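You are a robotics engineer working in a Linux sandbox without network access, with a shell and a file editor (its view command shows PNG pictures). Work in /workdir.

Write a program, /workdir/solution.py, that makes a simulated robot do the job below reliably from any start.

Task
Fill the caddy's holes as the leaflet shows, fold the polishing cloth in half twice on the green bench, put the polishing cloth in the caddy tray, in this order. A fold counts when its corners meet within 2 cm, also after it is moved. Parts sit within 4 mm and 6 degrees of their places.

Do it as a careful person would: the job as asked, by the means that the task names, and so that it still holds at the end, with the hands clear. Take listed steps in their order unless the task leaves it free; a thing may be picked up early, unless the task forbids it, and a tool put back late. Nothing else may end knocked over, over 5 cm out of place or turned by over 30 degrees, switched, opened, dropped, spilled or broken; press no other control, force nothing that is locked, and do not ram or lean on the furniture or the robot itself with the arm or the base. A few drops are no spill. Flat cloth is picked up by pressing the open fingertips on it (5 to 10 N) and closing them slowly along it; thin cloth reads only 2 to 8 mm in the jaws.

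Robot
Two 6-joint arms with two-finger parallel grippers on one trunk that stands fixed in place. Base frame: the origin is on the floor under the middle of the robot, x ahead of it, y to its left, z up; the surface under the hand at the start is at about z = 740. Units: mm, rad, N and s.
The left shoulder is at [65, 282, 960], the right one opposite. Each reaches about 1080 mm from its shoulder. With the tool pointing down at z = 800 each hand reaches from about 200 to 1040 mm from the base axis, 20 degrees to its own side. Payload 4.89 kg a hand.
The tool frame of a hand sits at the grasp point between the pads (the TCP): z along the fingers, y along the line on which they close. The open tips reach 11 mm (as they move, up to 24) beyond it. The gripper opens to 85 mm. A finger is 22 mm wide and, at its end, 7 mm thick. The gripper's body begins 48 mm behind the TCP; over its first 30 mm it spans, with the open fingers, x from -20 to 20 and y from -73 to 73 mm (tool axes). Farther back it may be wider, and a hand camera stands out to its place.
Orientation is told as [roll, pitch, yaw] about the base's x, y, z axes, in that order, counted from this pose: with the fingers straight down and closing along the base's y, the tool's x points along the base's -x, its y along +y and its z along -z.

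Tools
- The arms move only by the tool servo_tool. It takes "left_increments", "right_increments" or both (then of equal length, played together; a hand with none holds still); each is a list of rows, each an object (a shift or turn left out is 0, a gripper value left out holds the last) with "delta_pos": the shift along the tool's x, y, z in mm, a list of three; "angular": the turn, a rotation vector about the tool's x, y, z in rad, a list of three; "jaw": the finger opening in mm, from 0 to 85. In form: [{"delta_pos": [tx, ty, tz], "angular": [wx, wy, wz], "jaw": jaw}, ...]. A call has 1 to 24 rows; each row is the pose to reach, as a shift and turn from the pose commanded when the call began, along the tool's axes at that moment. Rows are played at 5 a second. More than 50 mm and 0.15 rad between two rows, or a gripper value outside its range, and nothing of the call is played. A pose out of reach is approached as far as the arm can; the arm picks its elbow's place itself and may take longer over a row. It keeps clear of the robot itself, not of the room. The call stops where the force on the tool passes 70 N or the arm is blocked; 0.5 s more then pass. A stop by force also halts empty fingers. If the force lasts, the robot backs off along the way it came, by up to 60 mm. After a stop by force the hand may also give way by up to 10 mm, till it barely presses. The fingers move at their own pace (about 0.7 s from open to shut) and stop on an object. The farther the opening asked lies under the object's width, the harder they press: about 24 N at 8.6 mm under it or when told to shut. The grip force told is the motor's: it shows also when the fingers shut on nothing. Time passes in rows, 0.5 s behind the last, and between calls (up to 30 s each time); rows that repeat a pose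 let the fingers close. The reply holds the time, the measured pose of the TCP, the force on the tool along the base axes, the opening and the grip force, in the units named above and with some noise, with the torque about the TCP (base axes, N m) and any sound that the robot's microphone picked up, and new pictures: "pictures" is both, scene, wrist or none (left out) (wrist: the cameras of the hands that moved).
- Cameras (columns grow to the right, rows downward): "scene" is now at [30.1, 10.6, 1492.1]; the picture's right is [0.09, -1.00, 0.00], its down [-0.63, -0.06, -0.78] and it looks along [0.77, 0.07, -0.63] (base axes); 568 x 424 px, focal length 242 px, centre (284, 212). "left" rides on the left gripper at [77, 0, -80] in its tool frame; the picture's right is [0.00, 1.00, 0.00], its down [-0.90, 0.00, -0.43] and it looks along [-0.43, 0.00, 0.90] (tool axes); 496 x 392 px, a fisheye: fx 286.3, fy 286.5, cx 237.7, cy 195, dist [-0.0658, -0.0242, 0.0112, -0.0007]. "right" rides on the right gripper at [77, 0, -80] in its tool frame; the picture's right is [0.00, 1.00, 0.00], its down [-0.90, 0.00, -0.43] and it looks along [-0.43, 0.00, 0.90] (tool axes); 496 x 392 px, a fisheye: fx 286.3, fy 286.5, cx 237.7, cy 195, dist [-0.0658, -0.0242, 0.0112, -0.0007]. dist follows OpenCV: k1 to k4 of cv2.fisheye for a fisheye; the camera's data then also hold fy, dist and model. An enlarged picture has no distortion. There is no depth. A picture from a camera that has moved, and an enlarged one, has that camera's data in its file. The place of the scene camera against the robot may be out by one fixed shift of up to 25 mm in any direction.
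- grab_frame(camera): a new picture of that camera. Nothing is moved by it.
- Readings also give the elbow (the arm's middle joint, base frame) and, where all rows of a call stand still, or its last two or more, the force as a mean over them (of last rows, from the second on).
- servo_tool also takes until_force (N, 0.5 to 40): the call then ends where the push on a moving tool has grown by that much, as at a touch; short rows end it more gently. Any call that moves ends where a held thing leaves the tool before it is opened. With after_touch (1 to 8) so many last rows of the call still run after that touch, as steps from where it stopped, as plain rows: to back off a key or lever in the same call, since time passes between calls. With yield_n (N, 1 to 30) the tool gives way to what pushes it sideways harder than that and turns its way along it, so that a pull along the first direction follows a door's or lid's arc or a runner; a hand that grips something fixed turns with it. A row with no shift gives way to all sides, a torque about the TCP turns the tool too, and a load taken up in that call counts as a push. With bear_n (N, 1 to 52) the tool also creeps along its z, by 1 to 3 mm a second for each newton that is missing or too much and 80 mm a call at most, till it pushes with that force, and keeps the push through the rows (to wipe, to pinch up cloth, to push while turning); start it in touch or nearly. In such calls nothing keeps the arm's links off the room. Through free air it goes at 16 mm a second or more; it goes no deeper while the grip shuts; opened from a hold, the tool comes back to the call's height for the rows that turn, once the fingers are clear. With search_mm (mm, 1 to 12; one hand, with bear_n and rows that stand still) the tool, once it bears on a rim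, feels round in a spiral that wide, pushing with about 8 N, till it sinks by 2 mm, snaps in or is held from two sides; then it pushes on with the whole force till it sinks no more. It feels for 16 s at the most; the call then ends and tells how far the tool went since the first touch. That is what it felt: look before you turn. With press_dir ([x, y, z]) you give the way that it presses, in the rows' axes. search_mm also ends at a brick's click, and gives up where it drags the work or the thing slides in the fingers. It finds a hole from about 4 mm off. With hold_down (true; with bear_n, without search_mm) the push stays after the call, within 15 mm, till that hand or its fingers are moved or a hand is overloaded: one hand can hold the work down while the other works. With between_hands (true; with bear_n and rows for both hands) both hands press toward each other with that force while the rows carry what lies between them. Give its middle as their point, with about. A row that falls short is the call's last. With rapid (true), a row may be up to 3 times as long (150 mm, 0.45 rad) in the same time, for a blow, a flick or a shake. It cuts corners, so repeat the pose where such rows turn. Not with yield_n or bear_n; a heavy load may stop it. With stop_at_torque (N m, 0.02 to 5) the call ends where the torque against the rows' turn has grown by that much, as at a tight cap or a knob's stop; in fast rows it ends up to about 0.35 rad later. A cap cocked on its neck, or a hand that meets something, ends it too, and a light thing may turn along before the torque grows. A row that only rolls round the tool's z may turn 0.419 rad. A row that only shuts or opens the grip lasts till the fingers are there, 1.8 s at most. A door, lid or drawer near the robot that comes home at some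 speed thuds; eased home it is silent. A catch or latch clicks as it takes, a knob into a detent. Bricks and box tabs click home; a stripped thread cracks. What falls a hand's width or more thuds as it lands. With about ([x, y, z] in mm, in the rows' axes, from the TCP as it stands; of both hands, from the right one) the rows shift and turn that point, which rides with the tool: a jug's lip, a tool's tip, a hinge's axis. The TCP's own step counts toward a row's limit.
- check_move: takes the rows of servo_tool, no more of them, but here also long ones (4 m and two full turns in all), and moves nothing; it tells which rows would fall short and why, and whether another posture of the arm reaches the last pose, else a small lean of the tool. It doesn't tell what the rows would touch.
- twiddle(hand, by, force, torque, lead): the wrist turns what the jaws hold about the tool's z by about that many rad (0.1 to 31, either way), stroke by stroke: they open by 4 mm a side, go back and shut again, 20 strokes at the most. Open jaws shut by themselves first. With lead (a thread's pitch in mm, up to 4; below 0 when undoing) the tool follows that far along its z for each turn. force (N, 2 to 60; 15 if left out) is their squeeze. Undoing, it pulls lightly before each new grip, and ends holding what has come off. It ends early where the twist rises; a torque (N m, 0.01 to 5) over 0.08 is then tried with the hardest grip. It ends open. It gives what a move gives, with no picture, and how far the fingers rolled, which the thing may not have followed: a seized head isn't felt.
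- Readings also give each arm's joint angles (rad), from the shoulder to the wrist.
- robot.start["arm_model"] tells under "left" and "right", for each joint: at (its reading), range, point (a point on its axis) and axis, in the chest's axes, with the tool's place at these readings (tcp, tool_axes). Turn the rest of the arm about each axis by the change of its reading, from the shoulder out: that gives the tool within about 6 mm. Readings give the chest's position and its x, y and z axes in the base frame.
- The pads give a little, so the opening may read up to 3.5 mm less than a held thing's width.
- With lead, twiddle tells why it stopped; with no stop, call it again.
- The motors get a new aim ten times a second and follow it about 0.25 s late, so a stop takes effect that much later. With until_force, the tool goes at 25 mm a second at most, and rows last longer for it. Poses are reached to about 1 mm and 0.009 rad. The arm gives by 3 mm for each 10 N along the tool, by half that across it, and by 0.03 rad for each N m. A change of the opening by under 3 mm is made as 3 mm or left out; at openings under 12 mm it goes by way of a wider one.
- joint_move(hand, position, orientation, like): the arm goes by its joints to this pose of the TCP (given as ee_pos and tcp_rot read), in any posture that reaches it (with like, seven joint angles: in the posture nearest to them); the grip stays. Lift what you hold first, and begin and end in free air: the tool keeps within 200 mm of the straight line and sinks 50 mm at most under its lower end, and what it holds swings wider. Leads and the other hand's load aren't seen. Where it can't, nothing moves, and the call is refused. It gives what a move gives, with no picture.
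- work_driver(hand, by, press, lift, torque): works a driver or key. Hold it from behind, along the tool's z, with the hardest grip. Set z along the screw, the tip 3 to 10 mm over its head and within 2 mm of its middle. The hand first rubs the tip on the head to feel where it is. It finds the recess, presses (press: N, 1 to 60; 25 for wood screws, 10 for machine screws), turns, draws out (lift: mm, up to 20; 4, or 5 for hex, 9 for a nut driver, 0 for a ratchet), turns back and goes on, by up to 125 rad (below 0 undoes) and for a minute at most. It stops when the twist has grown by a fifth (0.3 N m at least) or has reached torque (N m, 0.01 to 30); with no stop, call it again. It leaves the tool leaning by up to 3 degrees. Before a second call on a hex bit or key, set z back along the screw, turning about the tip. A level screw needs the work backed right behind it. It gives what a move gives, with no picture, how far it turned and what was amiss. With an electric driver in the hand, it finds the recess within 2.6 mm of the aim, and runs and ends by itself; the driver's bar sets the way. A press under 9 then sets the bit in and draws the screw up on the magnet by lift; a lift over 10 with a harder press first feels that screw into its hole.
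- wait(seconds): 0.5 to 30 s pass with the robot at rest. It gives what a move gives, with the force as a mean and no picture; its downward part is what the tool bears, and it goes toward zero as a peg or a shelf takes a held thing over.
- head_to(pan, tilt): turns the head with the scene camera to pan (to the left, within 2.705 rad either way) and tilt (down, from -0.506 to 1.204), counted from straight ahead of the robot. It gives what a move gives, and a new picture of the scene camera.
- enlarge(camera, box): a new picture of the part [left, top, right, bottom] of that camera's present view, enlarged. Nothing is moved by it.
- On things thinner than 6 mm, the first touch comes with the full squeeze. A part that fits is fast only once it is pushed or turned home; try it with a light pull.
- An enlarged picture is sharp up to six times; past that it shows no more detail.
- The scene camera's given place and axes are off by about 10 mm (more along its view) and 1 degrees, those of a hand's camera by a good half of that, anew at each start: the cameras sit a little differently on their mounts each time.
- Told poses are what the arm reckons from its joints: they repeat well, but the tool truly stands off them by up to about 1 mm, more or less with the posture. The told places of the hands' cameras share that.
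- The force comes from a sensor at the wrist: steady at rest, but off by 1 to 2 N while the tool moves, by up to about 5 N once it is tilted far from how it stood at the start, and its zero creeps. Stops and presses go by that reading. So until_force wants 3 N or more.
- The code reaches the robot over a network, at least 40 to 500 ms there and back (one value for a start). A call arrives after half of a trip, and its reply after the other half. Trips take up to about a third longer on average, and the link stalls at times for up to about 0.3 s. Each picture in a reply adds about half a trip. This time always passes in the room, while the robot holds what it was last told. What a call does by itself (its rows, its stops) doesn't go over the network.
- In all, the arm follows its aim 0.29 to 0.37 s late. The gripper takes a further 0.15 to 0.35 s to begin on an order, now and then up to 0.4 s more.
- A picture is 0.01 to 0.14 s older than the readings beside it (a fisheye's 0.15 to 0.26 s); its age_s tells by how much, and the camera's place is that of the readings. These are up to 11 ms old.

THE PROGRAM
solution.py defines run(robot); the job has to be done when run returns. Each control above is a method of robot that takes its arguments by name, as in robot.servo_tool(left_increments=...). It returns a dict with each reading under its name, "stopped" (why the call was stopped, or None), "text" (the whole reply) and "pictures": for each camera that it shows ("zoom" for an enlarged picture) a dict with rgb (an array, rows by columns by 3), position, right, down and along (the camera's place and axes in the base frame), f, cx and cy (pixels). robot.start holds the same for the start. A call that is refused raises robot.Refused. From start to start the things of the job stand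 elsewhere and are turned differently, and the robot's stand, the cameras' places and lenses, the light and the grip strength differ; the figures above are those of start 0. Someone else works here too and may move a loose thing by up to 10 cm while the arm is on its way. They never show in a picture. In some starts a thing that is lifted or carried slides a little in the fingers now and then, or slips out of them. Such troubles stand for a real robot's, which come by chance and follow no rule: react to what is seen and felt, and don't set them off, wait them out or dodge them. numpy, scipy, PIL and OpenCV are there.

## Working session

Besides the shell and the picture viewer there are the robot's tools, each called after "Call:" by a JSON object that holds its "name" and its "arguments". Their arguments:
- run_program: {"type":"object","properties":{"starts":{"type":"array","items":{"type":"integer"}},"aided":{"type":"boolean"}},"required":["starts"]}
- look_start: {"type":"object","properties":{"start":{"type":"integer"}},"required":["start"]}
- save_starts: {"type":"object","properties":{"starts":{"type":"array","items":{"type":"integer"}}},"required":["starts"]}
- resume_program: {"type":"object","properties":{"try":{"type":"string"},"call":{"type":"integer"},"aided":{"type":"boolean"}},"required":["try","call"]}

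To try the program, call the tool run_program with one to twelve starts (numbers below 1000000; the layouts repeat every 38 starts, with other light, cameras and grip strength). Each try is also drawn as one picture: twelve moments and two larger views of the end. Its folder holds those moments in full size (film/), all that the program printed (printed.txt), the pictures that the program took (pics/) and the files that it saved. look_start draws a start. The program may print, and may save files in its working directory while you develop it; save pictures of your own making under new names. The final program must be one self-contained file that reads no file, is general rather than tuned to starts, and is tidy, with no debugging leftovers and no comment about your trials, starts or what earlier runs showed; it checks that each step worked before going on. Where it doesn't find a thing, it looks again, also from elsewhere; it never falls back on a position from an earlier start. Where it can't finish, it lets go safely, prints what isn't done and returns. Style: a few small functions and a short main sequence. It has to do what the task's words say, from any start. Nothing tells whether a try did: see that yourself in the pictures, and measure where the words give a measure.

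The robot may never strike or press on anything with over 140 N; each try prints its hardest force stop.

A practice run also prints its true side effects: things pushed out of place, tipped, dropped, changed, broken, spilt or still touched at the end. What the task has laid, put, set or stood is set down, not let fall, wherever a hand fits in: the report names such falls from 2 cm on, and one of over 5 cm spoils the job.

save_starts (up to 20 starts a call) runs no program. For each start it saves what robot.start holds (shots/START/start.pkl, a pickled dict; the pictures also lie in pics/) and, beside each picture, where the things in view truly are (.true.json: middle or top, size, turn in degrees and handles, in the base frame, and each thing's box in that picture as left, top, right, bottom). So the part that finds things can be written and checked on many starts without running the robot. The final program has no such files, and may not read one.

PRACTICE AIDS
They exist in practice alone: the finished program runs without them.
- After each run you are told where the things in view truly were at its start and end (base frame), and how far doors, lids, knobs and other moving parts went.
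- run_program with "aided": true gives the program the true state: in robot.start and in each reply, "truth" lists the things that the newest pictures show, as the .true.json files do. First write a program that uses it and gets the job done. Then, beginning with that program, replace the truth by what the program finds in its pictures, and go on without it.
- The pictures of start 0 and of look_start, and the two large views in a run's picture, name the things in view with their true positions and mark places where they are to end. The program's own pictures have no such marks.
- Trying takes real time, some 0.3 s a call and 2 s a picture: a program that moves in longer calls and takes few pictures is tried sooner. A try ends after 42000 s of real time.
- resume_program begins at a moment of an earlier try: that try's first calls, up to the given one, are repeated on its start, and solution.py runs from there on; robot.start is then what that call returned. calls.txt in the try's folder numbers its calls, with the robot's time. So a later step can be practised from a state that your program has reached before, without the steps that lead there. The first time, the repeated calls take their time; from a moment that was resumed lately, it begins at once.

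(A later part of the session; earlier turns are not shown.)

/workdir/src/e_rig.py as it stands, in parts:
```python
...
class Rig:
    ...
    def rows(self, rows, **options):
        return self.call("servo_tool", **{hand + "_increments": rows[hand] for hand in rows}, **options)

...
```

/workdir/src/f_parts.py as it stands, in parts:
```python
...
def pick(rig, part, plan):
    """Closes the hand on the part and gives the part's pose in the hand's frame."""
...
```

```bash
cd /workdir && cat src/f_parts.py src/y_main.py src/z_dev.py src/x_base.py; cat dev/my.py zl.sh
```

```text
# ---------------------------------------------------------------- surveying the bench

MAP, MAP_CELLS, MAP_CELL = np.array([800.0, 0.0, BENCH]), 140, 5.0
MAP_POINTS = MAP + np.dstack([*np.mgrid[-MAP_CELLS:MAP_CELLS + 1, -MAP_CELLS:MAP_CELLS + 1],
                              np.zeros((2 * MAP_CELLS + 1,) * 2)]) * MAP_CELL
LOOKOUTS = ((720, 220, 1200), (800, 150, 1060), (760, 430, 1100), (600, 160, 1080))
FOUND = 0.62  # the least fit of a thing that is really there

Scene = namedtuple("Scene", "places seated bare cloth")


def colours(plan, least=0.32):
    """Masks of the bare bench and of yellow. The bench's own colour is the reference for both."""
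    red, green, blue = np.moveaxis(np.log(cv2.GaussianBlur(plan, None, 0.7) + np.float32(8)), 2, 0)
    lit = plan.max(2) > 45
    greenness, yellowness = green - red, green - blue
    bench = lit & (greenness > np.percentile(greenness[lit], 92) - 0.12)
    greenness, yellowness = (c - np.median(c[bench]) for c in (greenness, yellowness))
    return lit & (greenness > -0.17) & (np.abs(yellowness) < 0.2), lit & (yellowness > least) & (greenness < -0.2)


def tidy(mask, size):
    """The mask without gaps and specks under this size."""
    kernel = np.ones((size, size), np.uint8)
    closed = cv2.morphologyEx(mask.astype(np.uint8), cv2.MORPH_CLOSE, kernel)
    return cv2.morphologyEx(closed, cv2.MORPH_OPEN, kernel)


def hole(part, caddy):
    return Pose(caddy.at((part.hole, RACK, FLOOR)), caddy.R)


def fallen_stances(part):
    """The ways in which a part may lie on its side, with its middle over the origin."""
    size = np.vstack([points for points, _ in part.shape]).max(0)
    stances = [Pose(np.array([-size[2] / 2, 0, size[0]]), turn(np.pi / 2, (0, 1, 0))),
               Pose(np.array([0, size[2] / 2, size[1]]), turn(np.pi / 2, (1, 0, 0)))]
    return stances if part.period else stances[:1]


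def find(views, thing, last):
    """A thing's pose on the bench, or None. It is first sought where it was last seen."""
    def attempts():
        if last is not None:
            yield best_fit(refine(view, thing, last, (3, 1.5)) for view in views)
        yield best_fit(search(view, thing, view.eye + (150, 0, 0), 260) for view in views)
        if thing is not CADDY:
            yield best_fit(search(view, thing, view.eye + (150, 0, 0), 260, fallen_stances(thing))
                           for view in views)
    return next((pose for fit, pose in attempts() if fit > FOUND), None)


def is_seated(views, part, caddy, last):
    """Whether a part shows in its hole. A poorer sight will do if it was felt to go in there."""
    place = hole(part, caddy)
    showing = [(np.maximum(points, (-np.inf, -np.inf, RIM - FLOOR)), colour) for points, colour in part.shape]
    fit, pose = best_fit(match(view, showing, place, 12, 1.5, ground) for view in views for ground in (WOOD, GREEN))
    felt = last is not None and norm(last.p - place.p) < 15
    return fit > (0.45 if felt else 0.58) and norm(pose.p - place.p) < 7


def survey(rig, known, wanted):
    """Looks over the bench, from further places if need be, till the caddy and the wanted parts are found."""
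    places, seated, masks = {}, set(), []
    for x, y, z in LOOKOUTS:
        rig.move({hand: [tool((x, side * y, z))] for hand, side in SIDE.items()}, jaw=85)
        views = rig.views(HANDS)
        masks += [colours(view.plan(MAP, MAP_CELLS, MAP_CELL)) for view in views]
        for thing in (CADDY, *PARTS):
            if thing.name in places:
                continue
            last = known.get(thing.name)
            if CADDY.name in places and is_seated(views, thing, places[CADDY.name], last):
                seated.add(thing.name)
                places[thing.name] = hole(thing, places[CADDY.name])
            elif (pose := find(views, thing, last)) is not None:
                places[thing.name] = pose
        if all(thing.name in places for thing in (CADDY, *wanted)):
            known.update(places)
            bare, yellow = np.any(masks, 0)
            return Scene(places, seated, tidy(bare, 3), tidy(yellow & ~bare, 3))
    raise Trouble("not found: " + ", ".join(t.name for t in (CADDY, *wanted) if t.name not in places))


# ---------------------------------------------------------------- planning a part's move

Grasp = namedtuple("Grasp", "pose width cost")  # the pose is the hand's, in the part's frame
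Plan = namedtuple("Plan", "cost hand grasp source target")


def joined(outer, inner):
    return Pose(outer.at(inner.p), outer.R @ inner.R)


def relative(outer, pose):
    return Pose(outer.local(pose.p), outer.R.T @ pose.R)


def skin(thing):
    """Points all over a thing."""
    if thing is CADDY:
        return np.array([(x, y, RIM) for x in range(-110, 111, 10) for y in range(-150, 151, 10)
                         if abs(x) > 100 or not -145 < y < 65])
    rims = [np.split(points, 2) if np.ptp(points[:, 2]) else (points, np.roll(points, 1, 0))
            for points, _ in thing.shape]
    return np.vstack([np.linspace(a, b, 4)[:, ::len(a) // 12 or 1].reshape(-1, 3) for a, b in rims])


def obstacles(scene, but=None):
    """Points on the cloth, the caddy and the parts."""
    heap = MAP_POINTS[::3, ::3][scene.cloth[::3, ::3] > 0] + 30 * UP
    if but is not None:
        heap = heap[norm(heap - scene.places[but.name].p, axis=1) > 60]
    return np.vstack([heap] + [scene.places[thing.name].at(skin(thing)) for thing in (CADDY, *PARTS)
                               if thing is not but and thing.name in scene.places])


def grasps(part, pose):
    """Ways to hold a part: leaning helps the reach, and lets a fallen part be stood up."""
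    sides = [(0, part.width)] + ([(np.pi / 2, 36)] if part.period else [])
    leans = (0, -10, 10, -20, 20, -30, 30, -40, 40) if upright(pose) else (-45, 45, -60, 60, -35, 35)
    for (yaw, width), lean in itertools.product(sides, leans):
        for back in (0,) if upright(pose) else (0, 8, 17):
            hand = tool((0, 0, part.grip * (1 if upright(pose) else 0.75)), yaw, np.radians(lean))
            yield Grasp(Pose(hand.at((0, 0, -back)), hand.R), width, abs(lean) / 4 + back / 2)


def best_stance(hand, part, pose, grasp, jaw, points):
    """Of a part's like-looking poses, the one at which this grasp suits the arm best: (cost, pose)."""
    options = [(np.inf, pose)]
    for angle in np.arange(0, 2 * np.pi, part.period or (np.pi / 12 if upright(pose) else np.pi)):
        stance = Pose(pose.p, pose.R @ turn(angle))
        held = joined(stance, grasp.pose)
        if held.R[2, 2] < -0.45 and abs(held.R[2, 1]) < 0.1 and reaches(hand, held.shifted(70 * UP)):
            centres, radii = body(hand, held, jaw)
            gap = min(clearance(hand, held, jaw, points), 4 * (centres[:, 2] - radii - BENCH).min())
            options.append((2 * twist(hand, held) ** 2 + max(14 - gap, 0) + 20 * max(1 - gap, 0), stance))
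    return min(options, key=lambda option: option[0])


def relay_spot(scene, part):
    """A bare place that both hands reach, where a part can be stood and taken up afresh."""
    own = norm(MAP_POINTS - scene.places[part.name].p, axis=2) < 45
    room = cv2.distanceTransform(scene.bare | own, cv2.DIST_L2, 5) * MAP_CELL
    far = np.hypot(MAP_POINTS[..., 0] - 60, np.abs(MAP_POINTS[..., 1]) + 420)
    merit = np.minimum(room, 85) - 0.5 * np.maximum(far - 870, 0) - 0.02 * np.abs(far - 800)
    return MAP_POINTS[np.unravel_index(merit.argmax(), merit.shape)]


def plan_move(scene, part, target, into_hole):
    """The cheapest way for either hand to take the part to the target."""
    points, source, plans = obstacles(scene, part), scene.places[part.name], []
    for hand, grasp in itertools.product(HANDS, grasps(part, source)):
        if into_hole and (grasp.width != part.width or grasp.cost > 5):
            continue
        take, start = best_stance(hand, part, source, grasp, min(grasp.width + 24, 85), points)
        put, end = best_stance(hand, part, target, grasp, grasp.width + 10, points) if take < np.inf else (0, None)
        plans.append(Plan(take + put + grasp.cost, hand, grasp, start, end))
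    return min(plans, key=lambda plan: plan.cost, default=Plan(np.inf, *[None] * 4))


# ---------------------------------------------------------------- moving a part

def highest(hand, pose, z):
    """The pose raised towards z, as far as the arm reaches."""
    while pose.p[2] < z and reaches(hand, pose.shifted(5 * UP)):
        pose = pose.shifted(5 * UP)
    return pose


def sight(rig, hand, part, pose):
    """The part's pose from close by."""
    fit, pose = refine(rig.view(hand), part, pose, (3, 1))
    if fit < 0.45:
        raise Trouble(f"the {part.name} is not where it was")
    return pose


def pick(rig, part, plan):
    """Closes the hand on the part and gives the part's pose in the hand's frame."""
    hand, grasp = plan.hand, plan.grasp
    approach(rig, {hand: highest(hand, joined(plan.source, grasp.pose), BENCH + 155)})
    pose = sight(rig, hand, part, plan.source)
    rig.move({hand: [joined(pose, grasp.pose).shifted(65 * UP)]}, jaw=min(grasp.width + 24, 85))
    pose = sight(rig, hand, part, pose)
    held = joined(pose, grasp.pose)
    if rig.move({hand: [held.shifted(60 * UP), held]}, 10, until_force=6):
        raise Trouble(f"the hand met something on its way down to the {part.name}")
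    view = rig.view(hand)
    if view.eye[2] > pose.at(skin(part))[:, 2].max() + 25:
        fit, closer = refine(view, part, pose, (1.5, 0.6))
        LOG('closer',fit,closer.p-pose.p)
        pose = closer if fit > 0.45 else pose
        rig.move({hand: [joined(pose, grasp.pose)]})
    rig.jaws([hand], [grasp.width + 8, grasp.width + 3, grasp.width - 2, grasp.width - 12])
    if abs(rig.width(hand) + 1 - grasp.width) > 4:
        raise Trouble(f"the {part.name} is not in the jaws")
    inside = relative(rig.pose(hand), pose)
    squared = turn(-heading((inside.R @ grasp.pose.R)[:, 0])) if part.period else np.eye(3)
    return Pose(inside.p * (1, 0, 1), squared @ inside.R)  # the jaws centre it and square it up


def holding(target, inside):
    """The hand's pose that puts a held part at the target."""
    R = target.R @ inside.R.T
    return Pose(target.p - R @ inside.p, R)


def carry(rig, scene, part, plan, inside, goal):
    """Takes the held part over to the goal, no higher than what is in the way requires."""
    hand, points = plan.hand, obstacles(scene, part)
    start, end = rig.pose(hand), holding(goal, inside)
    way = np.linspace(start.p, end.p, 30)
    near = norm(points[:, None, :2] - way[:, :2], axis=2).min(1)
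    top = max(points[near < 60, 2].max(initial=BENCH), points[near < 115, 2].max(initial=BENCH) - 60)
    z = max(top + part.grip + 16, end.p[2])
    over = [highest(hand, pose, z) for pose in (start, end)]
    rig.move({hand: [over[0]]}, 20)
    rig.move({hand: [over[1], end]}, 35)
    if abs(rig.width(hand) + 1 - plan.grasp.width) > 4:
        raise Trouble(f"the {part.name} has slipped from the jaws")


def let_go(rig, hand, width):
    rig.jaws([hand], [width + 3, min(width + 12, 85)])
    rig.move({hand: [highest(hand, rig.pose(hand), BENCH + 165)]}, 25)


def lower(rig, hand, seat):
    """Lowers the held part gently towards its seat. Gives how far short of that it comes to rest."""
    rig.move({hand: [seat.shifted(z * UP) for z in (31, 30)]}, 10)
    rig.move({hand: [seat.shifted(29 * UP)]})
    rig.move({hand: [seat.shifted(-4 * UP)]}, 2, until_force=4)
    LOG('depth',rig.pose(hand).p-seat.p)
    return rig.pose(hand).p[2] - seat.p[2]


def insert(rig, scene, plan, inside):
    """Lines the held part up with its hole and feels it in. Tells whether it stands on the hole's floor."""
    hand, caddy = plan.hand, scene.places[CADDY.name]
    in_caddy = relative(caddy, plan.target)
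    for off in ((0, 0), (0, 0), (2.5, 0), (-2.5, 0), (0, 1.5), (0, -1.5), (5, 0), (-5, 0), None):
        fit, caddy = refine(rig.view(hand), CADDY, caddy, (2, 0.7))
        LOG('caddy fit',fit,caddy.p,np.degrees(heading(caddy.R[:,0])))
        if fit < 0.2:
            break
        seat = holding(joined(caddy, in_caddy), inside)
        seat = seat.shifted(xyz(seat.R[:, :2] @ (off or (0, 0))))
        short = lower(rig, hand, seat)
        on_rim = short > 19
        if short > 2 and (off is None or not on_rim):
            rig.rows({hand: [{}] * 8}, bear_n=8, press_dir=(-UP @ seat.R).tolist(), **({"search_mm": 4} if on_rim else {}))
            LOG('searched',rig.pose(hand).p-seat.p)
        if rig.pose(hand).p[2] < seat.p[2] + 8:  # it may have slid in the jaws
            return True
        rig.rise([hand], seat.p[2] + 36 - rig.pose(hand).p[2], 10)
    return False


def move_part(rig, scene, part):
    """Puts the part in its hole or, if no hand can do that in one go, on a place in between.
    Gives its new pose."""
    plan = plan_move(scene, part, hole(part, scene.places[CADDY.name]), True)
    direct = plan.cost < 60
    if not direct:
        spot = relay_spot(scene, part)
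        plan = min((plan_move(scene, part, Pose(spot, turn(yaw)), False)
                    for yaw in np.arange(0, part.period + 1e-6, np.pi / 4)), key=lambda plan: plan.cost)
    LOG('plan',part.name,direct,plan.cost,plan.hand,plan.grasp.cost,plan.source.p,plan.target and plan.target.p)
    if plan.cost == np.inf:
        raise Trouble(f"the {part.name} is out of reach")
    inside = pick(rig, part, plan)
    carry(rig, scene, part, plan, inside, plan.target.shifted((36 if direct else 14) * UP))
    if direct and not insert(rig, scene, plan, inside):
        direct, plan = False, plan._replace(target=plan.source)
        carry(rig, scene, part, plan, inside, plan.target.shifted(14 * UP))
    if not direct:
        rig.move({plan.hand: [holding(plan.target.shifted(-10 * UP), inside)]}, 2, until_force=4)
    let_go(rig, plan.hand, plan.grasp.width)
    return plan.target


def withdraw(rig):
    """Sets down whatever the hands hold and lifts them clear."""
    for hand in HANDS:
        if rig.now[hand + "_gripper_force"] > 5 and rig.width(hand) > 1:
            here = rig.pose(hand)
            rig.move({hand: [Pose(xyz(here.p, BENCH + 20), here.R)]}, 4, until_force=4)
        let_go(rig, hand, min(rig.width(hand) + 3, 82))


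def fill_caddy(rig, known):
    for _ in range(6 * len(PARTS)):
        scene = survey(rig, known, PARTS)
        left = [part for part in PARTS if part.name not in scene.seated]
        if not left:
            return scene
        try:
            known[left[0].name] = move_part(rig, scene, left[0])
        except Trouble as trouble:
            print(f"Trying again: {trouble}")
            withdraw(rig)
    raise Trouble(f"the {left[0].name} is not in its hole")


def run(robot):
    rig, known = Rig(robot), {}
    try:
        calibrate(rig)
        fill_caddy(rig, known)
        pack_cloth(rig, known)
    except Trouble as trouble:
        print(f"Not done: {trouble}")
    rig.move(aside(rig))
import time as _time, pickle as _pickle, builtins as _b, traceback as _tb
np.set_printoptions(precision=1,suppress=True,linewidth=200)
_log=open('log.txt','w')
def LOG(*a):
    _b.print(*[round(float(x),2) if isinstance(x,(float,np.floating)) else x for x in a],file=_log,flush=True)
def print(*a):
    LOG('PRINT',*a)
TRUTH={}
class _Spy:
    def __init__(s,robot):
        s._r=robot;s.start=robot.start;s.Refused=robot.Refused;s.n=0;s.t0=_time.time();s.last={}
        s.see(robot.start)
    def see(s,r):
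        for t in r.get('truth') or []:
            TRUTH[t['name']]=t
            if 'centre' not in t: continue
            if 'own_corners' in t:
                d=(np.array(t['own_corners']).astype(int).tolist(),t['lies_open'],t['top_z'])
            else: d=(t['centre'],t.get('yaw'),t.get('tilt'))
            if s.last.get(t['name'])!=d: LOG('      TRUE',t['name'],*d)
            s.last[t['name']]=d
    def __getattr__(s,name):
        def f(**k):
            try: r=getattr(s._r,name)(**k)
            except s.Refused as e:
                LOG('REFUSED',name,e);raise
            s.n+=1
            hs=[h for h in HANDS if h+'_increments' in k]
            o={a:b for a,b in k.items() if 'increments' not in a and a!='press_dir'}
            extra=[l for l in r['text'].split('\n') if not l.startswith(('left_','right_','chest','head','time_s','left joints','right joints','truth')) and 'has an f' not in l]
            LOG(f"  #{s.n} {name[:5]} t={r.get('time_s')}/{_time.time()-s.t0:.0f}",*[f"{h[0].upper()}{len(k[h+'_increments'])} {r[h+'_ee_pos']} {np.degrees(r[h+'_tcp_rot']).round().astype(int)} F{r[h+'_wrist_force']} w{r[h+'_grip_width']} g{r[h+'_gripper_force']:.0f}".replace(', ',' ') for h in hs],o or '',*[e.replace('the force on the tool changed by as much as was asked','touch').replace("; the commanded pose now lies on the row's line, as far along as the tool got",'')[:230] for e in extra])
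            s.see(r)
            return r
        return f
_run=run
def run(robot):
    spy=_SC['spy']=_Spy(robot)
    try: _run(spy)
    except Exception: LOG('CRASH',_tb.format_exc());_b.print('CRASH',_tb.format_exc()[-70:])
    _b.print('real',round(_time.time()-spy.t0))
_fit_mounts=fit_mounts
def fit_mounts(shots):
    r=_fit_mounts(shots);LOG('mounts',r);_pickle.dump(r[0],open('mounts.pkl','wb'));return r
_SC={}
def ZOOM(rig,P,half=250):
    if 'c' not in _SC: _SC['c']=View(rig.call('grab_frame',camera='scene')['pictures']['scene'])
    c=_SC['c'];P=np.array(P,float);u,v=c.pixels(P);r=half*c.picture['f']/((P-c.eye)@c.axes[2])
    im=rig.call('enlarge',camera='scene',box=[int(max(0,u-r*1.33)),int(max(0,v-r)),int(min(568,u+r*1.33)),int(min(424,v+r))])['pictures']['zoom']['rgb']
    cv2.imwrite(f'my_{rig.robot.n:04d}z.jpg',im[...,::-1])
_sheet_in=sheet_in
def sheet_in(view,centre,*a):
    _SC['v']=view,centre;return _sheet_in(view,centre,*a)
def _mark(view,c,N,cell,corners):
    im=view.plan(c,N,cell)[::-1,::-1,::-1].copy()
    px=lambda p:(int(N-(p[1]-c[1])/cell),int(N-(p[0]-c[0])/cell))
    for k in corners:
        cv2.line(im,px(k.p),px(k.p-20*cell*k.inward),(255,255,255),2);cv2.putText(im,f'{k.doubt:.0f}',px(k.p+cell*(-24*k.inward+(-6,10,0))),0,0.7,(255,255,255),2)
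    t=TRUTH.get('polishing cloth')
    if t:
        for i,p in enumerate(t['own_corners']): cv2.circle(im,px(p),3,(0,0,255),-1);cv2.putText(im,str(i),px(np.array(p)+0.15*(c-p)),0,0.7,(0,0,200),2)
    return im
def SHEET(rig,sheet):
    view,centre=_SC['v'];c=xyz((sheet.outline.min(0)+sheet.outline.max(0))/2,centre[2]);N=260
    im=_mark(view,c,N,1.0,[k for k in sheet.corners if k.doubt<95])
    cv2.putText(im,f'{sheet.cover:.2f}',(5,N*2-72),0,0.8,(255,255,255),2)
    cv2.imwrite(f'my_{rig.robot.n:04d}s.jpg',im[65:-65])
    LOG('SHEET',sheet.cover,*[f'({k.p[0]:.0f},{k.p[1]:.0f}) d{k.doubt:.0f}' for k in sheet.corners if k.doubt<95])
def CLOSE(view,point,near):
    _SC['k']=_SC.get('k',0)+1
    cv2.imwrite(f'my_{_SC["spy"].n:04d}_{_SC["k"]:02d}c.jpg',_mark(view,xyz(point,742),160,0.4,near)[40:-40])
    t=TRUTH.get('polishing cloth')
    LOG('CLOSE',point[:2],*[f'({k.p[0]:.0f},{k.p[1]:.0f}) d{k.doubt:.0f} off{np.sort(norm((np.array(t["own_corners"])-k.p)[:,:2],axis=1))[:2].round() if t else 0}' for k in near])
def own():
    return np.array(TRUTH['polishing cloth']['own_corners'],float)
def inward(C,k):
    return unit((unit(C[(k+1)%4]-C[k])+unit(C[k-1]-C[k]))*(1,1,0))
def hz(rig,h,P,half):
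    c=rig.view(h);P=np.array(P,float);u,v=c.pixels(P);r=half*c.picture['f']/norm(P-c.eye)
    im=rig.call('enlarge',camera=h,box=[int(max(0,u-r*1.33)),int(max(0,v-r)),int(min(496,u+r*1.33)),int(min(392,v+r))])['pictures']['zoom']['rgb']
    cv2.imwrite(f'my_{rig.robot.n:04d}h.jpg',im[...,::-1])
def hv(rig,hs=HANDS):
    for h,v in zip(hs,rig.views(hs)): cv2.imwrite(f'my_{rig.robot.n:04d}{h[0]}.jpg',v.rgb[110:380,60:420,::-1])
def tr(f,*a,**k):
    try: return f(*a,**k)
    except Trouble as t: LOG('TROUBLE',t)
def mounts(rig,run):
    rig.mounts=_pickle.load(open(f'/workdir/runs/{run}/mounts.pkl','rb'))
def resumed(robot,run):
    rig=Rig(robot);rig.call('wait',seconds=0.5);mounts(rig,run)
    a,b=_pickle.load(open(f'/workdir/runs/{run}/site.pkl','rb'))
    return rig,Site(a[0]-9*(run<"039"),*a[1:]),Pose(*b)
def knowing(caddy):
    return {CADDY.name:caddy,**{p.name:hole(p,caddy) for p in PARTS}}
# my.py run cols height starts...   : montage of my_*.jpg, one band per start
import sys,glob,cv2,numpy as np,os
run,cols,H=sys.argv[1],int(sys.argv[2]),int(sys.argv[3]);W=H*4//3;rows=[]
for s in sys.argv[4:]:
    s,*f=s.split(':');sl=slice(*[int(x) if x else None for x in f]) if f else slice(None)
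    ims=[]
    for f in sorted(glob.glob(f'/workdir/runs/{run}_start{s}/my_*{os.environ.get("K","")}.jpg'))[sl]:
        im=cv2.resize(cv2.imread(f),(W,H),interpolation=cv2.INTER_AREA);cv2.putText(im,s+'#'+f.split('my_')[1][:4].lstrip('0'),(3,14),0,0.5,(255,255,255),1);ims.append(im)
    if os.environ.get('PACK'): rows+=ims;continue
    ims+=[np.zeros((H,W,3),np.uint8)]*(-len(ims)%cols)
    rows+=ims
rows+=[np.zeros((H,W,3),np.uint8)]*(-len(rows)%cols)
cv2.imwrite('/workdir/view/a.png',np.vstack([np.hstack(rows[i:i+cols]) for i in range(0,len(rows),cols)]))
#!/bin/bash
# latest run (or $R): log and my pictures.  zl.sh cols height width [from]
cd /workdir; R=${R:-$(ls runs | sort -n | tail -1)}; echo $R; awk -v a=${A:-0} '/^  #/{n=substr($1,2)+0} n>=a' runs/$R/log.txt | grep -v -e 'TRUE [^p]' -e 'TRUE polishing caddy' -e enlar -e grab_ -e "'pictures'" | sed -E 's/      TRUE polishing cloth/   T/; s/servo t=[0-9.]+\/[0-9]+ //; s/([0-9]{2,})\.[0-9]+/\1/g; s/, /,/g; s/np.float64//g; /until|bear/!s/ F\[[^]]*\]//g; s/\[ *-?[01] +-?[01] +(-?[0-9]+)\]/a\1/g; s/ g[0-9]+//g; s/\]\] .*/]]/' | cut -c1-${3:-170} | uniq | grep -v "${X:-^$}"
K=${K-z} python3 dev/my.py ${R%%_*} ${1:-6} ${2:-225} ${R##*start}:${4:-0}:; date
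```

```bash
cd /workdir && for s in 0 15 21; do echo "== $s"; python3 dev/story.py 050 $s; done 2>&1 | cut -c1-900; R=050_start0 A=170 K='' ./zl.sh 6 225 170 | awk '/#2[2-9][0-9]/{exit} {print}'; ls runs/050_start0/my_* | xargs -n1 basename | tr '\n' ' '
```

```text
== 0
0: 
   SITE#133(526,-63) s.17 L0w28 L0 s.41 R? sp240 s.84 L1 R2w36 R2 FOLD#188<01:6/6 23:6/4> s.49 ob(.51,1.02,.49,.95)<01:7/7 23:7/5> clamp R?w3 [#213 a corner of the cloth is not where it should be] 
   SITE#222(526,-63) s.43 L? s.37 R?w30 R? s.38 s.38 R2 s.57 L3 sp260 s.68 L? sp260 s.61 R? s.41 s.4 L2w30 L2w17 L2 sp259 s.58 (reach#323) R1 sp260 s.76 R0w31 R0 s.4 L3 sp260 [#361 the cloth does not come to lie open] [#368 Not done: the cloth does not lie folded in the tray]
== 15
15: 
   SITE#157(576,-90) s.22 L0 s.47 R? s.51 R1x R1 sp261 s.8 L3x L3 R2 sp260 FOLD#229<03:9/8 12:13/13> s.48 ob(.51,1.01,.48,.93)<03:8/8 12:14/14> clamp R? [#254 the cloth's free end does not lie flat] 
   SITE#262(576,-90) s.42 L0 s.26 R?w2 s.34 s.34 R2 sp260 s.42 L1 sp256 s.81 R0 sp259 s.87 L2 R3 [#349 the cloth's free end does not lie flat] [#355 Not done: the cloth does not lie folded in the tray]
== 21
21: 
   SITE#162(576,-90) s.19 L2 s.35 R1x R1 s.84 L3 R0w32 R0 FOLD#218<23:17/17 01:20/16> s.49 ob(.51,1.03,.49,.94)<23:17/17 01:20/15> clamp R?w4 [#243 the cloth's free end does not lie flat] 
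   SITE#252(576,-90) s.42 L3 s.26 R?w32 R? s.3 s.3 R0 sp260 s.43 L1 sp259 s.82 L2 R3 FOLD#334<12:8/6 03:11/11> s.48 ob(.51,1.04,.48,.91)<12:9/8 03:14/11> clamp clamp R?w5 [#366 a corner of the cloth is not where it should be] [#372 Not done: the cloth does not lie folded in the tray]
050_start0
CLOSE [633 -86] (635,-88) d0 off[  1. 253.]
  #171 R4 [636 -85 795] a45 w44 
  #172 R7 [637 -86 764] a44 F[0.1 0.5 0.2] w44 {'until_force': 6}
  #173 R18 [637 -86 763] a44 F[0.3 0.3 -0.2] w36 {'bear_n': 7} stopped in row 6 (right hand): the held thing left the tool; the commanded pose is now the measured one
   T [[868,194,757],[655,198,741],[635,-88,741],[873,-3,753]]
  #174 R16 [638 -86 764] a44 F[-0.8 -1.0 7.1] w1.7 {'bear_n': 7}
   T [[867,194,757],[655,198,741],[638,-87,746],[871,-4,753]]
DOUBTS {'left': (10),'right': 0.0} ['left','right']
  #175 L12 [548 230 1089] a-45 w1.7 R12 [549 -36 1086] a45 w1.7 
   T [[558,247,801],[550,228,1065],[549,-37,1068],[591,-26,795]]
   T [[570,245,803],[550,228,1066],[549,-37,1068],[611,-17,799]]
  #177 L24 [658 266 999] a-74 w1.7 R24 [527 35 999] a15 w1.7 
   T [[600,308,748],[659,264,976],[527,35,981],[521,42,710]]
  #178 L14 [729 227 858] a-74 w1.7 R14 [597 -4.5 857] a15 w1.7 
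   T [[681,265,752],[730,224,834],[597,-5,839],[545,15,745]]
   T [[681,265,752],[730,224,834],[597,-5,840],[545,15,745]]
CLOSE [681 263] (681,263) d20 off[ 2. 63.]
CLOSE [541.  20.] (545,15) d13 off[ 0. 56.]
FREE [ -0.1 140.    2. ] [   5.6 -143.     2. ] 261
  #181 L5 [703 244 802] a-74 w1.7 R5 [573 4.4 802] a15 w1.7 
   T [[681,265,752],[704,241,778],[573,4,784],[545,15,745]]
CLOSE [680 262] (684,262) d41 off[ 5. 29.]
CLOSE [545  15] (545,16) d18 off[ 1. 30.]
FREE [  3.4 142   2. ] [   0.2 -140    2. ] 261
  #183 L5 [677 264 771] a-74 w1.7 R5 [541 19 771] a15 w1.7 
   T [[679,268,746],[678,261,748],[541,19,753],[544,15,742]]
  #184 L2 [677 264 771] a-74 w17 R2 [541 19 771] a15 w17 
   T [[680,268,749],[680,262,746],[540,16,746],[544,15,741]]
  #185 L8 [677 264 906] a-74 w17 R8 [540 19 906] a15 w17 
  #187 L9 [694 206 773] a-79 w17 R9 [600 26 773] a10 w17 
   T [[680,268,748],[680,262,746],[540,16,746],[544,15,741]]
  #188 L6 [695 206 766] a-79 F[-0.7 0.1 5.8] w17 R6 [600 25 765] a10 F[-0.8 -0.7 6.8] w17 {'bear_n': 5}
   T [[680,269,749],[680,262,747],[540,15,747],[544,15,741]]
  #189 L8 [652 207 766] a-79 F[1.8 0.4 4.2] w17 R8 [558 26 766] a10 F[1.5 -0.2 3.8] w17 {'bear_n': 5}
   T [[637,269,748],[637,263,746],[497,15,742],[502,15,736]]
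  #190 L5 [651 206 864] a-79 w17 R5 [557 26 863] a10 w17 
   T [[637,270,748],[637,263,746],[497,15,739],[502,15,734]]
  #191 L14 [690 86 1168] [  0  11 -17] w17 R14 [540 -520 1121] a0 w17 
SHEET 0.49 (505,17) d7 (638,270) d0 (763,203) d14 (619,-60) d15
OBLONG 0.51 1.02 0.49 0.95
  #193 L9 [545 23 849] a10 w17 R9 [540 -519 1119] a0 w17 
CLOSE [502.   15] (500,15) d0 off[2. 3.]
FRONT 528 526
  #196 L19 [510 86 839] [ 52   0 -90] w39 
  #197 L4 [510 87 762] [ 52   0 -90] w39 
  #198 L2 [520 86 763] [ 52   0 -90] w39 
  #199 L9 [520 21 762] [ 52   0 -90] w39 
   T [[637,270,748],[637,263,746],[499,13,754],[505,10,749]]
  #200 L2 [512 21 757] [ 51   0 -90] w14 
   T [[637,270,748],[637,263,746],[502,14,760],[506,11,753]]
  #201 L1 [506 22 760] [ 52   0 -90] w2.3 
   T [[638,270,748],[638,263,746],[503,14,763],[507,13,759]]
  #202 L2 [506 22 760] [ 52   0 -90] w2.3 
  #203 R15 [616 -8.5 851] a100 w17 
CLOSE [625 -53] (615,-55) d13 off[128. 132.]
  #205 R4 [612 -46 795] a103 w44 
  #206 R7 [613 -44 764] a103 F[-0.2 -0.1 -0.1] w44 {'until_force': 6}
   T [[638,270,748],[638,263,746],[503,14,763],[507,13,759]]
  #207 R18 [612 -44 765] a103 F[-2.0 1.2 6.5] w2.6 {'bear_n': 7}
   T [[648,260,748],[648,254,746],[505,13,762],[508,12,759]]
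  #208 L12 [531 83 1082] [  52    0 -120] w2.0 R12 [582 -21 1087] a75 w2.6 
   T [[533,135,823],[536,128,826],[525,75,1085],[527,74,1081]]
   T [[526,133,824],[529,124,827],[525,75,1085],[527,74,1081]]
  #210 L24 [667 131 916] [  52    0 -120] w2.0 R24 [718 26 921] a75 w2.6 
   T [[571,135,743],[588,145,750],[660,124,919],[663,122,915]]
  #211 L6 [610 98 853] [  52    0 -120] w2.0 R6 [662 -6.7 858] a75 w2.6 
   T [[572,135,743],[588,145,750],[603,91,855],[606,90,852]]
   T [[572,135,743],[588,145,750],[603,92,855],[606,90,852]]
CLOSE [541.   72]
PRINT Trying again: a corner of the cloth is not where it should be
  #214 L12 [561 87 1086] [  52    0 -150] w2.0 R12 [554 -30 1090] a46 w2.6 
   T [[581,136,828],[578,123,830],[551,84,1088],[553,81,1085]]
   T [[580,136,829],[579,123,830],[551,84,1089],[554,81,1085]]
  #216 L24 [826 135 828] [  52    0 -150] w2.0 R24 [818 15 834] [-1 -3 45] w2.6 
   T [[643,181,744],[652,182,747],[816,132,830],[818,129,827]]
  #217 L3 [886 135 767] [  52    0 -150] w2.0 R3 [877 14 775] [-2 -5 45] w2.6 
   T [[670,183,744],[678,185,747],[875,132,769],[877,130,765]]
  #218 L2 [885 135 769] [  52    0 -150] w17 R2 [877 14 775] [-2 -5 45] w17 
   T [[670,183,744],[678,185,747],[870,135,766],[870,130,761]]
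  #219 L8 [871 159 889] [  52    0 -150] w18 R8 [873 13 910] [-4 -8 46] w17 
   T [[670,183,744],[678,185,747],[869,139,748],[869,136,745]]
my_0135s.jpg my_0137_01c.jpg my_0146s.jpg my_0148_02c.jpg my_0154z.jpg my_0161s.jpg my_0165_03c.jpg my_0170_04c.jpg my_0176z.jpg my_0179z.jpg my_0180_05c.jpg my_0180_06c.jpg my_0182_07c.jpg my_0182_08c.jpg my_0186z.jpg my_0192s.jpg my_0194_09c.jpg my_0204_10c.jpg my_0209z.jpg my_0212z.jpg my_0213_11c.jpg my_0215z.jpg my_0224s.jpg my_0226_12c.jpg my_0234s.jpg my_0236_13c.jpg my_0242z.jpg my_0248s.jpg my_0250s.jpg my_0252_14c.jpg my_0257z.jpg my_0263s.jpg my_0265_15c.jpg my_0270z.jpg my_0277s.jpg my_0279_16c.jpg my_0284z.jpg my_0291s.jpg my_0293_17c.jpg my_0298z.jpg my_0304s.jpg my_0306s.jpg my_0308_18c.jpg my_0315z.jpg my_0322s.jpg my_0324_19c.jpg my_0329z.jpg my_0336s.jpg my_0338_20c.jpg my_0344z.jpg my_0349s.jpg my_0351_21c.jpg my_0356z.jpg 
```

```bash
cd /workdir && cat > dev/pick.py <<'E'
# pick.py run cols height start:lo-hi ... : montage of my pictures whose call numbers lie in the ranges
import sys,glob,cv2,numpy as np,os
run,cols,H=sys.argv[1],int(sys.argv[2]),int(sys.argv[3]);W=H*4//3;rows=[]
for a in sys.argv[4:]:
    s,r=a.split(':');lo,hi=map(int,r.split('-'));ims=[]
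    for f in sorted(glob.glob(f'/workdir/runs/{run}_start{s}/my_*{os.environ.get("K","")}.jpg')):
        n=int(f.split('my_')[1][:4])
        if lo<=n<=hi:
            im=cv2.resize(cv2.imread(f),(W,H),interpolation=cv2.INTER_AREA);cv2.putText(im,f'{s}#{n}',(3,14),0,0.5,(255,255,255),1);ims.append(im)
    if not os.environ.get('PACK'): ims+=[np.zeros((H,W,3),np.uint8)]*(-len(ims)%cols)
    rows+=ims
rows+=[np.zeros((H,W,3),np.uint8)]*(-len(rows)%cols)
cv2.imwrite('/workdir/view/a.png',np.vstack([np.hstack(rows[i:i+cols]) for i in range(0,len(rows),cols)]))
E
python3 dev/pick.py 050 6 210 0:192-213 15:233-254 21:222-243
```

```text
(no output)
```

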